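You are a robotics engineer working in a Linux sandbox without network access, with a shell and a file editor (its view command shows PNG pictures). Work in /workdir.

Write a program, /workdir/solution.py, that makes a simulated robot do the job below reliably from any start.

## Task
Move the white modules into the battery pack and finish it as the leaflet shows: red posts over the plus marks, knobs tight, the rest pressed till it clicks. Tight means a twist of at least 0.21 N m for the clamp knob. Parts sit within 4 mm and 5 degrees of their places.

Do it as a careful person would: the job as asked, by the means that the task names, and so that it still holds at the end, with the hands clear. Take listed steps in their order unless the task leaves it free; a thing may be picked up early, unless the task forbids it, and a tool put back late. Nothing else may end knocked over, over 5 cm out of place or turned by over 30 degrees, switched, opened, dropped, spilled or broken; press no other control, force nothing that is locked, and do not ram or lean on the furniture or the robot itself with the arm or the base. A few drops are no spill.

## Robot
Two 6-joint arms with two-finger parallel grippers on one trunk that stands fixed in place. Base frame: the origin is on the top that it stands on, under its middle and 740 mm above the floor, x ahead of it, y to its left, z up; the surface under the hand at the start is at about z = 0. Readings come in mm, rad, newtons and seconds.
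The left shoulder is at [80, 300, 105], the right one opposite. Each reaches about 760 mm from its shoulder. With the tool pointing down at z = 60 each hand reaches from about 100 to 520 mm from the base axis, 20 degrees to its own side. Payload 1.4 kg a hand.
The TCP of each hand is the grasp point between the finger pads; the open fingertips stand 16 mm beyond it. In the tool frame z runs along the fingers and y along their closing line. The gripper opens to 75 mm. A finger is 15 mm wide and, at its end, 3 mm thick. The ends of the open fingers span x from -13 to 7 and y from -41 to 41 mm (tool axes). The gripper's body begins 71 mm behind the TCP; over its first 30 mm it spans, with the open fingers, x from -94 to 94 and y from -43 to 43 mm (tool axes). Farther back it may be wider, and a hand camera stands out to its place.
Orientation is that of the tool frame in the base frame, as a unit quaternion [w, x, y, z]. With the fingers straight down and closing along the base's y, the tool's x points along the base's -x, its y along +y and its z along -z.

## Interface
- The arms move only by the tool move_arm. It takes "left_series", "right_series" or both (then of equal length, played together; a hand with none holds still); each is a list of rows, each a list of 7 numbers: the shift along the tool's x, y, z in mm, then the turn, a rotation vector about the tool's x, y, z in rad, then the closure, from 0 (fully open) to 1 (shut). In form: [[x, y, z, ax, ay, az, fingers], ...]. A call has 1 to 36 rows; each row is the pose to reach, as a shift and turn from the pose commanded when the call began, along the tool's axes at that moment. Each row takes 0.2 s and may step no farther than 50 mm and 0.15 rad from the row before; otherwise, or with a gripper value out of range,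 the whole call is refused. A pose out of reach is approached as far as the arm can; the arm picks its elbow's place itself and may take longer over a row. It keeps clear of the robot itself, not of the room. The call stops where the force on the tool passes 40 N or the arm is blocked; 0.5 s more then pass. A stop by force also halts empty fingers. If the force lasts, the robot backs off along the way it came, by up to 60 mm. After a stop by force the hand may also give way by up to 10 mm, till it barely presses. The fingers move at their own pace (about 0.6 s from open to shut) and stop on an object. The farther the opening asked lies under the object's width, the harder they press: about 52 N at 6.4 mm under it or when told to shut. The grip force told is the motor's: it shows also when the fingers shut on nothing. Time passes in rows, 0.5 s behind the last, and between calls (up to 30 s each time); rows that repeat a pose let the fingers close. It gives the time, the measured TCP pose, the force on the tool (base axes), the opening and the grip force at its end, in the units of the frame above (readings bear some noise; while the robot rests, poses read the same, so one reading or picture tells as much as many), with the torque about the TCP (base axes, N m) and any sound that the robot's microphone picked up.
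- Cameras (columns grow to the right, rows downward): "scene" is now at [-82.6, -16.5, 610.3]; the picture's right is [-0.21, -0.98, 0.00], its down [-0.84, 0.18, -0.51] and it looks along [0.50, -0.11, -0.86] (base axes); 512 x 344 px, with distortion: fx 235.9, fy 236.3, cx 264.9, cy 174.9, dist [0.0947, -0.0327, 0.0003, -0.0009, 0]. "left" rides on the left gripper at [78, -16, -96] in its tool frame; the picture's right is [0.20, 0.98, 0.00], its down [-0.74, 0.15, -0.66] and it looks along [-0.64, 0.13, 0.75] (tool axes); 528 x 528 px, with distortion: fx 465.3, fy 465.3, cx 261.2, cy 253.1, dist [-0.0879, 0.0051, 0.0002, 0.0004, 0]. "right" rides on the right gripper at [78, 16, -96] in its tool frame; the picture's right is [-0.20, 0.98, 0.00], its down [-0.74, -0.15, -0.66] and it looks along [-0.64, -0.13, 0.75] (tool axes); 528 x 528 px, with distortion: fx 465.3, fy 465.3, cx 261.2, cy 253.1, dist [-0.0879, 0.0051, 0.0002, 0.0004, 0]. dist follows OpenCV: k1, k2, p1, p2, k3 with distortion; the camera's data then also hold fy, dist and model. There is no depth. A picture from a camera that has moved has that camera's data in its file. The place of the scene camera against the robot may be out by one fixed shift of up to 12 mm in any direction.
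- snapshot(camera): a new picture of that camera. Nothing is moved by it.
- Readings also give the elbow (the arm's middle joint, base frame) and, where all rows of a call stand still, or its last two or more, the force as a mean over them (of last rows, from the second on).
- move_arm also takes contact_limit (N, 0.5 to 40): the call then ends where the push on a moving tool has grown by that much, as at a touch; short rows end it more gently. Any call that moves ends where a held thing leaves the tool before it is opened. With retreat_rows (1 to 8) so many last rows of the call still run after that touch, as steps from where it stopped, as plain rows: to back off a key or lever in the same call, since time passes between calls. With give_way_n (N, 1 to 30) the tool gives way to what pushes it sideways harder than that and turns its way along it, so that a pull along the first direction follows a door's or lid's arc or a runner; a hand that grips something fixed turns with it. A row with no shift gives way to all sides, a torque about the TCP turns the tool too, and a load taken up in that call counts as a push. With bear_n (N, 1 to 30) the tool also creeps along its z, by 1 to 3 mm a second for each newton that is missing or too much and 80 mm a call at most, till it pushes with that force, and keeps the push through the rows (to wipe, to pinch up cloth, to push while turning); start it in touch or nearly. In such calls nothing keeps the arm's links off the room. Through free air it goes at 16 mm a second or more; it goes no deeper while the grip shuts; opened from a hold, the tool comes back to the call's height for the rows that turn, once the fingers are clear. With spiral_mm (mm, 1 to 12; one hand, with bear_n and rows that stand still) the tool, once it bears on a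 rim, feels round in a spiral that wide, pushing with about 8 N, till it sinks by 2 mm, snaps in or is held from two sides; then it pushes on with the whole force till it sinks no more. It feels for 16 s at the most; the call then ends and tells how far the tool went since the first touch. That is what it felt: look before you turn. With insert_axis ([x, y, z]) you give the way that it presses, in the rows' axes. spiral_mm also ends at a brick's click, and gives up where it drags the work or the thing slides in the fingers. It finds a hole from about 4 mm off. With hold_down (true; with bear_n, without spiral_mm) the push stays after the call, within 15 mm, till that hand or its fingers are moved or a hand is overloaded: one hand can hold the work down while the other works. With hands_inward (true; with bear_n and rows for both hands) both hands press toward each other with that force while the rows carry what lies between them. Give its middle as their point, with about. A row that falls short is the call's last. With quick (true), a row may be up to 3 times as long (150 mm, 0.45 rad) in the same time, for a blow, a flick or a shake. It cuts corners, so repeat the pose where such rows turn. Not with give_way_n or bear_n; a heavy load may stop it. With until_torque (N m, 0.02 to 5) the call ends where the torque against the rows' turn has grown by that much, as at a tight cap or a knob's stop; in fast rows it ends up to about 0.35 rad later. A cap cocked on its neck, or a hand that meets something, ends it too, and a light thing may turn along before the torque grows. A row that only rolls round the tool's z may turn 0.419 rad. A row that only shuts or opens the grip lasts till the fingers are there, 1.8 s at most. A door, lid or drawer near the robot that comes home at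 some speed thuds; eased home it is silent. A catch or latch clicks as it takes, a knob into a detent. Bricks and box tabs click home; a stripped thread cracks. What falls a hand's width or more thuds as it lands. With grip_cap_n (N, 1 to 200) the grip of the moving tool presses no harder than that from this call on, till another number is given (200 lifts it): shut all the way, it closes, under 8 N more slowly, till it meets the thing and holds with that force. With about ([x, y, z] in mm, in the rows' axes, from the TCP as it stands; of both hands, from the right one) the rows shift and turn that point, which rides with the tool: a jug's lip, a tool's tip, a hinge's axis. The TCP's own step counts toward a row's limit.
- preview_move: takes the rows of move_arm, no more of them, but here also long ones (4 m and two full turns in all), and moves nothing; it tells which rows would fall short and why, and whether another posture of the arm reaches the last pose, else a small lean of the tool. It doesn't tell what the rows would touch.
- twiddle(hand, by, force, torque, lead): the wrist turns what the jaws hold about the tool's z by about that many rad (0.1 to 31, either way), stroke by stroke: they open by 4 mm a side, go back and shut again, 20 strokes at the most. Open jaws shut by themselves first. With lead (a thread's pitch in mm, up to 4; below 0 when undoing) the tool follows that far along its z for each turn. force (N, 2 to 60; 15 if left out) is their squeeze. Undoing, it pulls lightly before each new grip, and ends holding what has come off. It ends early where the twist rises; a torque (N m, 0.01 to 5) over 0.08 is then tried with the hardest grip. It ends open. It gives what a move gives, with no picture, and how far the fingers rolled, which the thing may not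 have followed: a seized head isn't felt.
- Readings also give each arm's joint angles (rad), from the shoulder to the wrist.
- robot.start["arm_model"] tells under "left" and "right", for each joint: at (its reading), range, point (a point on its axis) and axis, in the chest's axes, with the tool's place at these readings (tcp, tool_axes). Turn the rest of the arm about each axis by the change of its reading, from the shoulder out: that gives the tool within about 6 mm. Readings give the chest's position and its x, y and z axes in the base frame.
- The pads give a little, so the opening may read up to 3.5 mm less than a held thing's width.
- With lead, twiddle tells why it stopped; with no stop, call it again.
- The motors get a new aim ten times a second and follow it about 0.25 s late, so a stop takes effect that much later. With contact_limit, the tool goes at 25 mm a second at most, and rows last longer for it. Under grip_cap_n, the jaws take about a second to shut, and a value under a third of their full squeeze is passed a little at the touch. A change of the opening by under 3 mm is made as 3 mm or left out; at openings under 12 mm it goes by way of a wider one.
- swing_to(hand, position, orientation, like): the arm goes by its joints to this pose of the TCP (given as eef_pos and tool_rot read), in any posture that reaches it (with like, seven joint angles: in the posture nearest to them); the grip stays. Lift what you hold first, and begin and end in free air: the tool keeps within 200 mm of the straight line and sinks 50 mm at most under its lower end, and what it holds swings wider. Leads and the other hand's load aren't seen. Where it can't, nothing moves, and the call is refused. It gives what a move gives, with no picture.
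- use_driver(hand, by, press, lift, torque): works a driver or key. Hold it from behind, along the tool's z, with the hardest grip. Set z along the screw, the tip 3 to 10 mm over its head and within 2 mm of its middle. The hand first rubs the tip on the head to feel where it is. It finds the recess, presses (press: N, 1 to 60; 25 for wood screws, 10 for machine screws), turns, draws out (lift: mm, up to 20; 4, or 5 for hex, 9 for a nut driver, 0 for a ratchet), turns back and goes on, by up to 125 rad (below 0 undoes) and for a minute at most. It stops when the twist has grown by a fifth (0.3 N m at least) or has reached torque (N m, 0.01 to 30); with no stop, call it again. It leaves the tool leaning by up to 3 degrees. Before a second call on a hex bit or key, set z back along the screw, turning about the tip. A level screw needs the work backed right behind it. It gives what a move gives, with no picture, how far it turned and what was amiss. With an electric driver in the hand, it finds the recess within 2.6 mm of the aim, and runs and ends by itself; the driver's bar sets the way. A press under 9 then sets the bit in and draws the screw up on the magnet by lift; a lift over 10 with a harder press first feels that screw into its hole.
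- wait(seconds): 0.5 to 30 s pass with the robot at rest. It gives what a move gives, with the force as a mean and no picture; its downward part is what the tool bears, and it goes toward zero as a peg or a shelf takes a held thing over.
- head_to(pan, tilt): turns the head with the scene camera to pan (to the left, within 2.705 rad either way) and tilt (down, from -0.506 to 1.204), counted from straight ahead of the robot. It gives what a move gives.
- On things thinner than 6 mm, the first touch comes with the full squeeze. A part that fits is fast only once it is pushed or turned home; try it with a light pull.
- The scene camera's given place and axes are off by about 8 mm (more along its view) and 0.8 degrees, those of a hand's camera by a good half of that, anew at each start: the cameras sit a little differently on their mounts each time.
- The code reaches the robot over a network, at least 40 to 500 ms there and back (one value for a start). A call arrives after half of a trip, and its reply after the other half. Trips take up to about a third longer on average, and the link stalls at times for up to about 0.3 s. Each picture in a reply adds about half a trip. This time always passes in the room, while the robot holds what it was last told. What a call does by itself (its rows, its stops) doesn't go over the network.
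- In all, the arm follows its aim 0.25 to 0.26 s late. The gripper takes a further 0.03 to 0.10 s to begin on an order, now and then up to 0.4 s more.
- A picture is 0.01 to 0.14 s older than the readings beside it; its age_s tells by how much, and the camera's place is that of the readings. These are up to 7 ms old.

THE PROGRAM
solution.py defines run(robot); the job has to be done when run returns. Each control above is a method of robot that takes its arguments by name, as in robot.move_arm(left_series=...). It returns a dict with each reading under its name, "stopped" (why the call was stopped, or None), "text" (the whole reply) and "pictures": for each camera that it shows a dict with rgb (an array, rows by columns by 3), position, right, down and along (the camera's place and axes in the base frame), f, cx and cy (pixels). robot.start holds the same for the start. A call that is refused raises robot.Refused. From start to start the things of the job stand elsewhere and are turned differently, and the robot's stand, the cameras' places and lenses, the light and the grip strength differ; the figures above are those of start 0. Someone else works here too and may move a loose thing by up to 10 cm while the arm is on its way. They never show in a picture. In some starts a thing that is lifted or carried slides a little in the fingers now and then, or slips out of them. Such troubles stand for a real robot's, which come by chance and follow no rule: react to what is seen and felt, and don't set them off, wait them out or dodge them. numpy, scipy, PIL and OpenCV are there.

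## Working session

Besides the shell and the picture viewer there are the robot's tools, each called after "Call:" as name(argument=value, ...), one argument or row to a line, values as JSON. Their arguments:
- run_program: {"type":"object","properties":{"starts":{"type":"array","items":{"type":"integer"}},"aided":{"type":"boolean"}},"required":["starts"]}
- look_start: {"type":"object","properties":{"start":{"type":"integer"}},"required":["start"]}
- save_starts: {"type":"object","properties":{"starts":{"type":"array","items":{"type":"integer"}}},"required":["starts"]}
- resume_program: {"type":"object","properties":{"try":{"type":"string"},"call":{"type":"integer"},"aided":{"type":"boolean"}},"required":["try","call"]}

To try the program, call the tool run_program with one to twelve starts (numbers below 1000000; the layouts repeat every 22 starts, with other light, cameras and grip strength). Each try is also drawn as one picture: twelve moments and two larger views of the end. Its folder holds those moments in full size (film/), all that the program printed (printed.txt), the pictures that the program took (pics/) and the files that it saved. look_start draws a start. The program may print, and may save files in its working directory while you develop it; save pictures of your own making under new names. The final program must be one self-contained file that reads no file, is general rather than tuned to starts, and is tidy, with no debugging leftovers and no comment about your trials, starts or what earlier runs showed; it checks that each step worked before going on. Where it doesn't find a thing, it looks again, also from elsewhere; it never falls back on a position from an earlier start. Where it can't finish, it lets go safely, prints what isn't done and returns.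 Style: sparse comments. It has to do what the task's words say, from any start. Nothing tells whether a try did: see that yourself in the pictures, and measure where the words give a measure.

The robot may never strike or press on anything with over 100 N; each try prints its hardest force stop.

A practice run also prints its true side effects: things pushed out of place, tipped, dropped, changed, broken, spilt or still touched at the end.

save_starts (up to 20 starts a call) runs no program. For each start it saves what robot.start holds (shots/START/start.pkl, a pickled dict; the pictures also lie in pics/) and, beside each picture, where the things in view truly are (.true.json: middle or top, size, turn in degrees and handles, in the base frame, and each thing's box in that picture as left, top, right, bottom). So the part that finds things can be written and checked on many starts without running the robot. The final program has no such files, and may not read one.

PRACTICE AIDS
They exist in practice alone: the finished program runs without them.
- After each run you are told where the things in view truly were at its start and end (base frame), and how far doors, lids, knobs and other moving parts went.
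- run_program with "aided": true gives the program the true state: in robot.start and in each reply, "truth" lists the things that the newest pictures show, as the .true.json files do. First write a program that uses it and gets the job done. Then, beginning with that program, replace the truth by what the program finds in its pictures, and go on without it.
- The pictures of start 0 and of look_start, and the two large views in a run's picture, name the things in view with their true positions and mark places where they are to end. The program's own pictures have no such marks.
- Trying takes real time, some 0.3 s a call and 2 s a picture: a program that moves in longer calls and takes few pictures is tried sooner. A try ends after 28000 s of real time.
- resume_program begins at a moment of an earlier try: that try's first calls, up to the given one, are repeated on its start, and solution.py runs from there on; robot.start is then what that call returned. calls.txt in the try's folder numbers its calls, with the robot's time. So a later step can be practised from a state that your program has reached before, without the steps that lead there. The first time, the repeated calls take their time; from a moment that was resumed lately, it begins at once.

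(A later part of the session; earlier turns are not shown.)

```bash
cd /workdir && ls && wc -l src/* && cat mk.sh ed.py cfg.json && cat src/a_base.py src/b_shapes.py
```

```text
__pycache__
cfg.json
colours.pkl
crop.py
dev.py
devw.py
ed.py
exp1.py
exp2.py
fitgeo.py
fitshow.py
kin.pkl
kin0.py
mk.sh
mont.py
mounts.pkl
parts0.py
pics
plot.py
runs
session.pkl
shots
show.py
solution.py
src
start0
t1.py
t10.py
t11.py
t12.py
t13.py
t14.py
t15.py
t16.py
t17.py
t18.py
t2.py
t20.py
t21.py
t22.py
t23.py
t24.py
t25.py
t26.py
t27.py
t28.py
t29.py
t3.py
t4.py
t5.py
t6.py
t7.py
t8.py
t9.py
v
x_explore_old.py
   197 src/a_base.py
   169 src/b_shapes.py
   199 src/c_models.py
   192 src/d_view.py
   254 src/e_world.py
   287 src/f_find.py
   193 src/g_arm.py
   247 src/h_plan.py
   108 src/i_cell.py
   185 src/j_job.py
   267 src/k_work.py
    49 src/x_log.py
    20 src/x_run.py
  2367 total
#!/bin/sh
cat /workdir/src/[a-w]_*.py /workdir/src/x_log.py /workdir/src/x_run.py > /workdir/solution.py && python -m py_compile /workdir/solution.py
import glob
class F:
    def __init__(s,key): s.p=glob.glob('/workdir/src/%s*.py'%key)[0];s.s=open(s.p).read()
    def rep(s,a,b,n=1):
        assert s.s.count(a)>=1,('missing',a)
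        assert n==0 or s.s.count(a)==n,('count',s.s.count(a),a)
        s.s=s.s.replace(a,b);return s.save()
    def between(s,a,b,new):
        i=s.s.index(a);j=s.s.index(b,i) if b else len(s.s);s.s=s.s[:i]+new+s.s[j:];return s.save()
    def save(s): open(s.p,'w').write(s.s);return s
{}
import contextlib
import functools
import math
import numpy as np
import cv2
from scipy.spatial import ConvexHull
from scipy.spatial.transform import Rotation

HANDS = ("left", "right")
SIDE = {"left": 1.0, "right": -1.0}
DEG = math.pi / 180


def rot(v):
    return cv2.Rodrigues(np.asarray(v, float).reshape(3, 1))[0]


def rotvec(R):
    return Rotation.from_matrix(R).as_rotvec()


def rx(a):
    c, s = math.cos(a), math.sin(a)
    return np.array([[1, 0, 0], [0, c, -s], [0, s, c]])


def ry(a):
    c, s = math.cos(a), math.sin(a)
    return np.array([[c, 0, s], [0, 1, 0], [-s, 0, c]])


def rz(a):
    c, s = math.cos(a), math.sin(a)
    return np.array([[c, -s, 0], [s, c, 0], [0, 0, 1]])


def pose(p=(0, 0, 0), R=None):
    T = np.eye(4)
    T[:3, 3] = p
    if R is not None:
        T[:3, :3] = R
    return T


def flat(x, y, yaw, z=0.0):
    return pose((x, y, z), rz(yaw))


def inv(T):
    return pose(-T[:3, :3].T @ T[:3, 3], T[:3, :3].T)


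def apply(T, P):
    return np.asarray(P, float) @ T[:3, :3].T + T[:3, 3]


def shifted(T, d):
    return pose(T[:3, 3] + d, T[:3, :3])


def yaw_of(T):
    return math.atan2(T[1, 0] - T[0, 1], T[0, 0] + T[1, 1])


def wrap(a, period=2 * math.pi):
    return (a + period / 2) % period - period / 2


def unit(v):
    v = np.asarray(v, float)
    return v / (np.linalg.norm(v) + 1e-12)


def angle_between(A, B):
    return math.acos(min(1.0, max(-1.0, (np.trace(A[:3, :3].T @ B[:3, :3]) - 1) / 2)))


def blend(A, B, s):
    return pose(A[:3, 3] + s * (B[:3, 3] - A[:3, 3]), A[:3, :3] @ rot(s * rotvec(A[:3, :3].T @ B[:3, :3])))


def cross_matrix(v):
    return np.array([[0, -v[2], v[1]], [v[2], 0, -v[0]], [-v[1], v[0], 0]])


def nudged(T, d):
    """T shifted by d[:3] and turned about its own origin by d[3:], both in the outer frame's axes."""
    return pose(T[:3, 3] + d[:3], rot(d[3:]) @ T[:3, :3])


def difference(A, B):
    return np.concatenate([A[:3, 3] - B[:3, 3], rotvec(A[:3, :3] @ B[:3, :3].T)])


def lever(r):
    """Carries a shift and turn over to a point r farther on."""
    M = np.eye(6)
    M[:3, 3:] = -cross_matrix(r)
    return M


def both_turned(R):
    return np.kron(np.eye(2), R[:3, :3])


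def spread(shift, turn):
    return np.concatenate([np.broadcast_to(shift, 3), np.broadcast_to(turn, 3) * DEG])


def from_quat(q):
    return Rotation.from_quat([q[1], q[2], q[3], q[0]]).as_matrix()


def to_quat(R):
    x, y, z, w = Rotation.from_matrix(R).as_quat()
    return [float(w), float(x), float(y), float(z)]


# Arm kinematics. Joints: pan, shoulder, elbow, wrist pitch, wrist yaw, roll; signs as for the right arm.

UPPER, FORE, FORE_BEND, WRIST = 264.0, math.hypot(245, 60), math.atan2(60, 245), 74.0
TOOL = np.array([44.0, 0.0, 166.3])
Q_LOW = np.array([-2.58, -1.535, 0.035, -1.535, -1.535, -2.059])
Q_HIGH = np.array([2.58, 2.059, 3.054, 1.535, 1.535, 2.059])
LINK_MASSES = ((1, (0, 0, 132), 1.47), (2, (-54, 0, 121), 0.98), (3, (-40, 0, 55), 0.47), (4, (0, 0, 35), 0.4),
               (5, (5, 0, 85), 0.65))


def arm_foot(hand):
    return np.array([60.0, 300.0 * SIDE[hand], 0.0])


def joints_of(hand, read):
    s = -SIDE[hand]
    return np.array([s * read[0], read[1], read[3], read[4], s * (read[5] - math.pi / 2), s * read[6]])


def joints_as_read(hand, q):
    s = -SIDE[hand]
    return [float(v) for v in (s * q[0], q[1], 0, q[2], q[3], s * q[4] + math.pi / 2, s * q[5])]


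def chain(hand, q):
    """The frames of the six joints and of the tool."""
    steps = (pose(arm_foot(hand) + (0, 0, 105), rz(q[0])), pose((20, 0, 0), ry(q[1])), pose((0, 0, UPPER), ry(q[2])),
             pose((-60, 0, 245), ry(q[3])), pose((0, 0, WRIST), rx(q[4])), pose((0, 0, 0), rz(q[5])), pose(TOOL))
    frames, T = [], np.eye(4)
    for step in steps:
        T = T @ step
        frames.append(T)
    return frames


def fk(hand, q):
    return chain(hand, q)[-1]


def jacobian(frames):
    axes = np.array([F[:3, k] for F, k in zip(frames, (2, 1, 1, 1, 0, 2))])
    return np.hstack([np.cross(axes, frames[-1][:3, 3] - np.array([F[:3, 3] for F in frames[:6]])), axes]).T


def torque_of(frames, point, force):
    """The joint torques (N m) of a force on the tool."""
    return jacobian(frames).T @ np.concatenate([force, np.cross(point - frames[-1][:3, 3], force)]) / 1000


def own_weight(frames):
    J, torque = jacobian(frames), np.zeros(6)
    for k, centre, mass in LINK_MASSES:
        r, f = apply(frames[k], centre) - frames[-1][:3, 3], -9.81e-3 * mass
        torque[:k + 1] += f * (J[2] + r[1] * J[3] - r[0] * J[4])[:k + 1]
    return torque


def ik(hand, T, offset=0.0):
    """Joint angles, less an offset, for tool poses, and how far (rad) they stay inside the arm's limits."""
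    R = T[..., :3, :3]
    x, y, z = np.moveaxis(T[..., :3, 3] - R @ TOOL - arm_foot(hand), -1, 0)
    pan = np.arctan2(y, x)
    c, s = np.cos(pan)[..., None], np.sin(pan)[..., None]
    ahead, aside = c * R[..., 0, :] + s * R[..., 1, :], c * R[..., 1, :] - s * R[..., 0, :]
    pitch = np.arctan2(ahead[..., 2], R[..., 2, 2]) % (2 * math.pi)
    r, h = np.hypot(x, y) - 20 - WRIST * np.sin(pitch), z - 105 - WRIST * np.cos(pitch)
    span = (r * r + h * h - UPPER ** 2 - FORE ** 2) / (2 * UPPER * FORE)
    bend = np.arccos(np.clip(span, -1, 1))
    shoulder = np.arctan2(r, h) - np.arctan2(FORE * np.sin(bend), UPPER + FORE * np.cos(bend))
    elbow = bend + FORE_BEND
    q = np.stack([pan, shoulder, elbow, pitch - shoulder - elbow, -np.arcsin(np.clip(aside[..., 2], -1, 1)),
                  np.arctan2(aside[..., 0], aside[..., 1])], -1) - offset
    stretch = 0.5 * (bend - 0.3) - np.maximum(span - 1, 0)
    return q, np.minimum(np.minimum(q - Q_LOW, Q_HIGH - q).min(-1), stretch)


def down(yaw, lean=0.0):
    """Tool axes for fingers pointing down, the camera behind them looking toward yaw, the tips leaning that way."""
    return rz(yaw) @ ry(math.pi - lean)


# Shapes: unions of convex solids, each lofted through rings of corners.

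# name: hue (deg), its half width, least and most saturation, least and most brightness (the table's is 1)
COLOURS = {
    "any": (0, 180, 0, 9, 0, 9),
    "table": (141, 10, 0.21, 0.46, 0.3, 1.7),
    "sky": (158, 8, 0.62, 2.5, 0.55, 2.0),
    "orange": (-41, 13, 0.55, 2.5, 0.4, 1.9),
    "red": (3, 10, 0.5, 2.5, 0.4, 1.6),
    "green": (-159, 17, 0.48, 2.5, 0.25, 1.4),
    "brass": (-78, 10, 0.38, 1.2, 0.45, 1.9),
    "copper": (-36, 14, 0.28, 1.0, 0.35, 1.9),
    "white": (0, 180, 0, 0.09, 0.65, 3.0),
    "paper": (0, 180, 0, 0.17, 0.9, 3.0),
    "steel": (0, 180, 0, 0.08, 0.65, 3.0),
    "shiny": (0, 180, 0, 0.18, 0.25, 3.0),
    "dark": (0, 180, 0, 0.17, 0.0, 0.75),
}
COLOUR_NAMES = list(COLOURS)
ANY, TABLE = 0, 1
METALS = [COLOUR_NAMES.index(name) for name in ("brass", "copper")]
SHADE = np.array([{"dark": -1, "white": 1, "steel": 1}.get(name, 0) for name in COLOURS])


class Solid:
    def __init__(self, rings, colour, rims=True, ribs=True, edges=True, bulk=True):
        """rims, ribs: whether the creases along and across the rings show; bulk: whether things can run into it."""
        rings = np.asarray(rings, float)
        m, n = rings.shape[:2]
        self.corners = rings.reshape(-1, 3)
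        self.colour, self.bulk = COLOUR_NAMES.index(colour), bulk
        k = np.arange(n)
        nxt = (k + 1) % n
        sides = np.cross(rings[1:, nxt] - rings[:-1], rings[1:] - rings[:-1, nxt]).reshape(-1, 3)
        ends = [np.cross(r, r[nxt]).sum(0) for r in (rings[0], rings[-1])]
        normals = np.vstack([sides, ends])
        normals /= np.linalg.norm(normals, axis=1, keepdims=True)
        on = np.vstack([rings[:-1].reshape(-1, 3), rings[0, 0], rings[-1, 0]])
        normals *= np.sign(np.sum(normals * (on - self.corners.mean(0)), axis=1, keepdims=True))
        self.planes = np.column_stack([normals, np.sum(normals * on, axis=1)])
        low, top, rows = (m - 1) * n, (m - 1) * n + 1, []
        thin = np.linalg.norm(rings[-1, 0] - rings[0, 0]) < 0.2
        for j in range(m - 1 if thin else 0, m):
            rows += [(j * n + i, j * n + nxt[i], (j - 1) * n + i if j else low, j * n + i if j < m - 1 else top, rims)
                     for i in k]
        for j in range(0 if thin else m - 1):
            rows += [(j * n + i, (j + 1) * n + i, j * n + (i - 1) % n, j * n + i, ribs) for i in k]
        self.wires = np.array(rows, int)[:, :2]
        self.edges = np.array(rows if edges else [], int).reshape(-1, 5)

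    def moved(self, T):
        self.corners = apply(T, self.corners)
        normals = self.planes[:, :3] @ T[:3, :3].T
        self.planes = np.column_stack([normals, self.planes[:, 3] + normals @ T[:3, 3]])
        return self


def oblong(x0, x1, y0, y1, z, cut=0.0):
    if cut:
        return [(x0 + cut, y0, z), (x1 - cut, y0, z), (x1, y0 + cut, z), (x1, y1 - cut, z),
                (x1 - cut, y1, z), (x0 + cut, y1, z), (x0, y1 - cut, z), (x0, y0 + cut, z)]
    return [(x0, y0, z), (x1, y0, z), (x1, y1, z), (x0, y1, z)]


def box(x, y, hx, hy, z0, z1, colour, bevel=0.0, **kw):
    rings = [oblong(x - hx, x + hx, y - hy, y + hy, z) for z in (z0, z1 - bevel)]
    if bevel:
        rings.append(oblong(x - hx + bevel, x + hx - bevel, y - hy + bevel, y + hy - bevel, z1))
    return Solid(rings, colour, **kw)


def pillow(x, y, hx, hy, z0, z1, colour, radius, **kw):
    c = 0.586 * radius
    rings = [oblong(x - hx + i, x + hx - i, y - hy + i, y + hy - i, z, c - 0.586 * i)
             for z, i in ((z0, c), (z0 + c, 0), (z1 - c, 0), (z1, c))]
    return Solid(rings, colour, rims=False, ribs=False, **kw)


def turned(x, y, profile, colour, n=16, **kw):
    a = np.arange(n) * 2 * math.pi / n
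    grow = 1.0 if n < 12 else 2 / (1 + math.cos(math.pi / n))
    rings = [np.column_stack([x + grow * r * np.cos(a), y + grow * r * np.sin(a), z + 0 * a]) for r, z in profile]
    return Solid(rings, colour, **{"ribs": False, **kw})


def mark(x, y, hx, hy, z, colour):
    return box(x, y, hx, hy, z - 0.05, z + 0.05, colour, bulk=False)


def dot(x, y, r, z, colour):
    return turned(x, y, ((r, z - 0.05), (r, z + 0.05)), colour, bulk=False)


def socket(x, y, hx, hy, wall, z0, z1, colour, bevel=1.5):
    walls = []
    for s in (-1, 1):
        for outer, inner in (((x + s * hx, y, 0, hy), (-s * wall, 0)), ((x, y + s * hy, hx, 0), (0, -s * wall))):
            cx, cy, ax, ay = outer
            rings = []
            for z, part in ((z0, 1.0), (z1 - bevel, 1.0), (z1, 1 - bevel / wall)):
                xs = sorted((cx - ax, cx + ax + part * inner[0]))
                ys = sorted((cy - ay, cy + ay + part * inner[1]))
                rings.append(oblong(*xs, *ys, z))
            walls.append(Solid(rings, colour))
    return walls


class Shape:
    def __init__(self, solids):
        self.solids = solids
        corner_at = np.cumsum([0] + [len(s.corners) for s in solids])
        face_at = np.cumsum([0] + [len(s.planes) for s in solids])
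        self.corners = np.vstack([s.corners for s in solids])
        self.planes = np.vstack([s.planes for s in solids])
        self.solid_of_face = np.repeat(np.arange(len(solids)), np.diff(face_at))
        self.edges = np.vstack([s.edges + (c, c, f, f, 0) for s, c, f in zip(solids, corner_at, face_at)])
        self.colours = np.array([s.colour for s in solids])
        self.low, self.high = self.corners.min(0), self.corners.max(0)
        self.middle = (self.low + self.high) / 2
        self.radius = float(np.linalg.norm(self.corners - self.middle, axis=1).max())
        self.hull = self.corners[ConvexHull(self.corners).vertices]

    def cast(self, eye, rays):
        """For rays from eye (shape's frame): the inverse depth of the first hit, 0 for a miss, and its solid."""
        den = self.planes[:, 3] - self.planes[:, :3] @ eye
        den[np.abs(den) < 1e-3] = 1e-3
        slopes = (self.planes[:, :3] / den[:, None]).astype(np.float32)
        rays = rays.astype(np.float32)
        front = den < 0
        ids, first = np.unique(self.solid_of_face[front], return_index=True)
        back = ~front & np.isin(self.solid_of_face, ids)
        if not len(ids):
            return np.zeros(len(rays)), np.zeros(len(rays), int)
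        enter = np.minimum.reduceat(slopes[front] @ rays.T, first)
        leave = np.maximum.reduceat(slopes[back] @ rays.T, np.unique(self.solid_of_face[back], return_index=True)[1])
        enter[enter < np.maximum(leave, 0)] = 0
        best = enter.argmax(0)
        return enter[best, np.arange(len(rays))], ids[best]

    def body(self):
        """Points along the edges of the bulky solids, these solids' planes, and where each solid's planes begin."""
        solids, points = [s for s in self.solids if s.bulk], []
        for solid in solids:
            for a, b in solid.corners[solid.wires]:
                points.append(np.linspace(a, b, int(np.linalg.norm(b - a) / 7) + 2))
        points = np.vstack(points)
        points = points[np.unique(np.round(points / 1.5), axis=0, return_index=True)[1]]
        return points, np.vstack([s.planes for s in solids]), np.cumsum([0] + [len(s.planes) for s in solids[:-1]])

    def distance(self, P, most):
        """At most the distance from the nearest of these points; below 0 for one inside."""
        P = P[np.all((P > self.low - most) & (P < self.high + most), axis=1)]
        if not len(P):
            return most
        _, planes, first = self.body
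        return min(most, np.maximum.reduceat(planes[:, :3] @ P.T - planes[:, 3:], first).min())


def gap_between(a, A, b, B, most):
    if np.linalg.norm(apply(A, a.middle) - apply(B, b.middle)) > a.radius + b.radius + most:
        return most
    M = inv(A) @ B
    hull = apply(M, b.hull)
    if np.any(hull.min(0) > a.high + most) or np.any(hull.max(0) < a.low - most):
        return most
    return min(a.distance(apply(M, b.body[0]), most), b.distance(apply(inv(M), a.body[0]), most))
```

```bash
cd /workdir && cat src/c_models.py
```

```text
# The robot. A finger, in the tool's frame: height, least and greatest x, inner and outer face.

FINGER = ((16.0, -5.7, 6.0, 0.0, 2.9), (-11.4, -30.3, 6.2, 0.85, 7.7), (-52.0, -53.5, 6.3, 2.0, 24.5),
          (-71.0, -94.0, 8.0, 2.0, 25.0))
ARM_BOXES = ([(5, 46, 44, -105, 35)], [(0, 32, 38, -30, 295)], [(-25, 58, 40, -36, 110), (-55, 34, 34, 110, 278)],
             [(0, 38, 38, -30, 105)], [(0, 36, 36, -30, 30)], [(0, 36, 36, 0, 70)], [(0, 98, 66, -125, -66), (-20, 30, 42, -66, 16)])
LINKS, BERTHS = ([Shape([box(x, 0, hx + more, hy + more, z0 - more, z1 + more, "any", edges=False) for x, hx, hy, z0, z1 in boxes])
                  for boxes in ARM_BOXES[:count]] for count, more in ((6, 0), (7, 20)))


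def trunk_shape(more):
    feet = [s for y in (-300, 300) for s in ((60, y, 40, 104, 5), (60, y, 40, 40, 135))]
    mast = [oblong(x - 26 - more, x + 26 + more, -26 - more, 26 + more, z) for x, z in ((0, 0), (-160, 560))]
    return Shape([turned(0, 0, ((58 + more, 0), (58 + more, 14 + more)), "any", edges=False), Solid(mast, "any", edges=False)] +
                 [box(x, y, hx + more, hy + more, 0, z + more, "any", edges=False) for x, y, hx, hy, z in [(0, 0, 36, 36, 40)] + feet])


TRUNK, TRUNK_BERTH = trunk_shape(0), trunk_shape(9)
CASING = Shape([box(-42, 0, 54, 66, -105, -66, "any"), box(52, 0, 46, 42, -125, -70, "any")])


def finger_solids(gap):
    solids = []
    for s in (-1, 1):
        rings = [oblong(x0, x1, *sorted((s * (gap / 2 + i), s * (gap / 2 + o))), z) for z, x0, x1, i, o in FINGER]
        solids += [Solid(rings[k:k + 2], "dark", rims=False, ribs=False, edges=k < 2) for k in range(3)]
    return solids


@functools.lru_cache(32)
def fingers_shape(gap):
    return Shape(finger_solids(gap))


@functools.lru_cache(8)
def gripper_shape(gap):
    return Shape([box(-42, 0, 54, 75, -100, -63, "dark", edges=False)] + finger_solids(gap))


# The parts, upright, with the origin in the middle of the foot.

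BAY, POST, STUD, FLOOR = 66.0, 43.0, 160.0, 10.0
BOTH = (-1, 1)


def ramp(x0, x1, y0, y1, z0, z1, bevel, inset, colour):
    rings = [oblong(x0, x1, y0, y1, z0), oblong(x0, x1, y0, y1, z1 - bevel),
             oblong(*(np.array([x0, x1, y0, y1]) + bevel * np.array(inset)), z1)]
    return Solid(rings, colour)


def chassis_solids():
    solids = [box(0, -24, 175.6, 89.5, FLOOR - 0.1, FLOOR, "steel"), box(0, -24, 175, 89, 0, FLOOR - 0.2, "any", edges=False)]
    for s in BOTH:
        solids += [ramp(-146.0, 146.0, 58.5, 65.5, FLOOR, 27.5, 2.0, (0, 0, 1, 0), "dark"),
                   ramp(139.7, 146.8, -58.5, 58.5, FLOOR, 38.0, 2.0, (1, 0, 0, 0), "dark"),
                   turned(STUD, 0, ((6, FLOOR), (6, 67)), "shiny"), turned(STUD, 0, ((3, 67), (3, 83), (2, 84)), "shiny")]
        solids += [ramp(k * BAY - 7.25, k * BAY + 7.25, 48.4, 59.0, FLOOR, 28.0, 2.5, (1, -1, 1, 0), "dark") for k in range(-2, 3)]
        solids += [mark((k - 1.5) * BAY, 36, 11, 2.75, FLOOR, "dark" if k % 2 else "red") for k in range(4)]
        solids += [mark((k - 1.5) * BAY, 36, 2.75, 11, FLOOR, "red") for k in (0, 2)]
        if s < 0:
            for solid in solids[2:]:
                solid.moved(flat(0, 0, math.pi))
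    return solids + socket(-75, -94, 25.55, 9.57, 5, FLOOR, 21.2, "dark") + socket(75, -94, 20.55, 12.55, 5, FLOOR, 21.2, "orange")


def module_solids():
    solids = [Solid([oblong(-25 + i, 25 - i, -58 + i, 58 - i, z, 0.8) for z, i in ((0, 1.5), (5, 0.3))], "dark", False, False),
              pillow(0, 0, 25, 58, 4.5, 57, "white", 1.5)]
    for s, colour in ((1, "red"), (-1, "dark")):
        solids += [mark(0, s * 43.3, 21, 11.2, 57, colour), turned(0, s * POST, ((9, 57), (9, 59.5)), colour, n=12),
                   turned(0, s * POST, ((4, 59.5), (4, 70.3), (2.5, 72)), "copper", n=12, rims=False)]
    return solids


def spacer_solids(ribbed=True):
    ribs = [box(0, k * 11.2, 6.7, 2.46, 0, 55.2, "dark", bulk=k % 2 == 0) for k in range(-4, 5) if ribbed]
    return [box(0, 0, 4.55 if ribbed else 6.7, 47.2, 0, 55.2, "dark"), box(0, 0, 6.7, 11, 55.2, 82.1, "dark", 1.5)] + ribs


def frame_solids():
    return [solid for s in BOTH for solid in (box(0, s * 21, 144, 6, 0, 8, "brass"), box(s * 160, 0, 16, 27, 0, 8, "brass"),
                                              dot(s * STUD, 0, 4.1, 8, "any"))]


def knob_solids():
    return [turned(0, 0, ((7.5, 0), (7.5, 16)), "any"), turned(0, 0, ((15.1, 16), (15.1, 30)), "sky", n=10), dot(0, 0, 3.45, 30, "any")]


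def link_solids():
    return [pillow(0, 0, 44, 9.9, 0, 18, "orange", 1.3)] + [dot(s * BAY / 2, 0, 6.1, 18, "dark") for s in BOTH]


def cap_solids(colour):
    return [turned(0, 0, ((10, 0), (10, 19), (8, 21)), colour)]


def monitor_solids():
    return [box(0, 0, 20, 4, 0, 11, "dark"), pillow(0, 0, 28.2, 10.9, 9.3, 49.2, "green", 2.2),
            mark(0, 31.2, 23, 8.2, 10.9, "white").moved(pose(R=rx(math.pi / 2)))]


def plug_solids():
    return [box(0, 0, 15, 7, 0, 11, "dark"), pillow(0, 0, 21.05, 12.9, 9.4, 27.4, "orange", 2.2), box(0, 0, 12, 5.7, 27, 41, "orange"),
            pillow(0, 0, 24, 8.4, 39.5, 53.7, "orange", 3.5)]


def stand_solids():
    return [box(0, 0, 84.2, 26, 0, 4, "steel")] + socket(-44, 0, 26.5, 10.5, 5, 4, 16, "steel") + \
        socket(44, 0, 21.6, 13.5, 5, 4, 16, "steel")


def rack_solids():
    return [box(0, 0, 105, 40, 0, 6, "steel")] + [box(k * 44 + s * 9.9, 0, 1.7, 30, 6, 21.6, "shiny") for k in range(-2, 3) for s in BOTH]


def rest_solids():
    return [box(s * 100, 0, 6, 36, 0, 14, "steel") for s in BOTH] + [box(0, 0, 100, 8, 0, 4, "steel")]


def leaflet_solids():
    return [Solid([oblong(-218, 218, -2, 170, 0), oblong(-218, 218, 105, 170, 280)], "any", edges=False)]


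def lying(shape, R):
    """The pose in which a shape, turned by R, rests on the table with its middle over the origin."""
    middle = R @ shape.middle
    return pose((-middle[0], -middle[1], -(shape.corners @ R[2]).min()), R)


class Grasp:
    def __init__(self, T, width, cost=0.0):
        self.T, self.width, self.cost = T, width, cost


def pinches(point, across, width, leans, toward=(0, 0, -1), cost=0.0):
    """Grasps that close along across, with the ends of the pads on point, coming in along toward, leant by these degrees."""
    grasps = []
    for y in (unit(across), -unit(across)):
        for lean in leans:
            z = rot(y * lean * DEG) @ toward
            grasps.append(Grasp(pose(point - 10 * z, np.column_stack([np.cross(y, z), y, z])), width, cost))
    return grasps


def fan(most, step):
    return np.arange(-most, most + 1, step)


def all_round(z, width, count, first, leans):
    turns = (first + np.arange(count) / count) * math.pi
    return [g for a in turns for g in pinches((0, 0, z), (math.cos(a), math.sin(a), 0), width, leans)]


X, Y, Z = np.eye(3)


def frame_grasps():
    """Those near the middle, from which the camera sees a hole, cost least."""
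    grasps = [g for x in fan(66, 22) for a in fan(32, 8) for g in pinches((x, 0, 7.3 + abs(a) / 12), Y, 54, [a], cost=abs(x) / 45)]
    for grasp in grasps:
        holes = apply(inv(grasp.T), [(s * STUD, 0, 8) for s in BOTH]) - (78, 0, -96)
        grasp.cost += 2.5 * (np.min(holes[:, 0] / holes[:, 2]) < -1.65)
    return grasps


class Kind:
    def __init__(self, name, solids, count, colour, anchor, period, rests=((0, 0),), mass=0.0, grasps=()):
        """colour, anchor: a patch by which it is spotted; period: of its symmetry about z; rests: its turns about x and y."""
        self.name, self.shape, self.count, self.mass = name, Shape(solids), count, mass
        self.colour, self.anchor, self.period = colour, np.array(anchor, float), period * DEG
        self.rests = [lying(self.shape, rx(a * DEG) @ ry(b * DEG)) for a, b in rests]
        self.grasps = [g for g in grasps if gap_between(fingers_shape(round(g.width) + 2), g.T, self.shape, np.eye(4), 1) > -0.4]


CHASSIS = Kind("chassis", chassis_solids(), 1, "orange", (75, -94, 20), 360)
MODULE = Kind("module", module_solids(), 4, "red", (0, 43, 57), 360, mass=0.42, grasps=pinches((0, 0, 41), X, 50, fan(50, 10)))
SPACER = Kind("cooling spacer", spacer_solids(), 5, "dark", (0, 0, 50), 180, mass=0.04,
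              grasps=pinches((0, 0, 70), X, 13.4, fan(40, 10)))
FRAME = Kind("clamp frame", frame_solids(), 1, "brass", (0, 0, 8), 180, mass=0.15, grasps=frame_grasps())
KNOB = Kind("clamp knob", knob_solids(), 2, "sky", (0, 0, 26), 36, mass=0.02, grasps=all_round(26, 28.7, 5, 0.1, fan(36, 12)))
LINK = Kind("busbar link", link_solids(), 3, "orange", (0, 0, 14), 180, mass=0.04, grasps=pinches((0, 0, 15), Y, 19.8, fan(40, 10)))
CAP_GRASPS = all_round(16, 20, 6, 0, fan(36, 12))
RED_CAP = Kind("red cap", cap_solids("red"), 1, "red", (0, 0, 14), 1, mass=0.01, grasps=CAP_GRASPS)
BLACK_CAP = Kind("black cap", cap_solids("dark"), 1, "dark", (0, 0, 12), 1, mass=0.01, grasps=CAP_GRASPS)
MONITOR = Kind("cell monitor", monitor_solids(), 1, "green", (0, 0, 30), 360, ((-90, 0),), mass=0.04,
               grasps=pinches((0, 0, 32), X, 56.4, fan(120, 6)) + pinches((0, 0, 39), Y, 21.8, fan(30, 10)))
PLUG = Kind("service plug", plug_solids(), 1, "orange", (0, 0, 30), 180, ((-90, 0),), mass=0.04,
            grasps=pinches((0, 0, 20), X, 42.1, fan(120, 6)) + pinches((0, 0, 46.5), X, 47.5, fan(120, 6), cost=1.5) +
            pinches((0, 0, 46.5), Y, 16.8, fan(30, 10)))
STAND = Kind("plug stand", stand_solids(), 1, "steel", (0, 0, 4), 360)
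RACK = Kind("spacer rack", rack_solids(), 1, "steel", (0, 0, 6), 180)
SLOTS = [pose((k * 44, 0, 6)) for k in range(-2, 3)]
FULL_RACK = Kind("full rack", rack_solids() + [s.moved(T) for T in SLOTS for s in spacer_solids(False)], 1, "dark", (0, 0, 45), 180)
REST = Kind("frame rest", rest_solids(), 1, "steel", (0, 0, 6), 180)
LEAFLET = Kind("leaflet", leaflet_solids(), 1, "white", (0, 0, 0), 360)
KINDS = (CHASSIS, FRAME, MODULE, LINK, PLUG, MONITOR, STAND, KNOB, RED_CAP, FULL_RACK, RACK, SPACER, REST, BLACK_CAP, LEAFLET)
```

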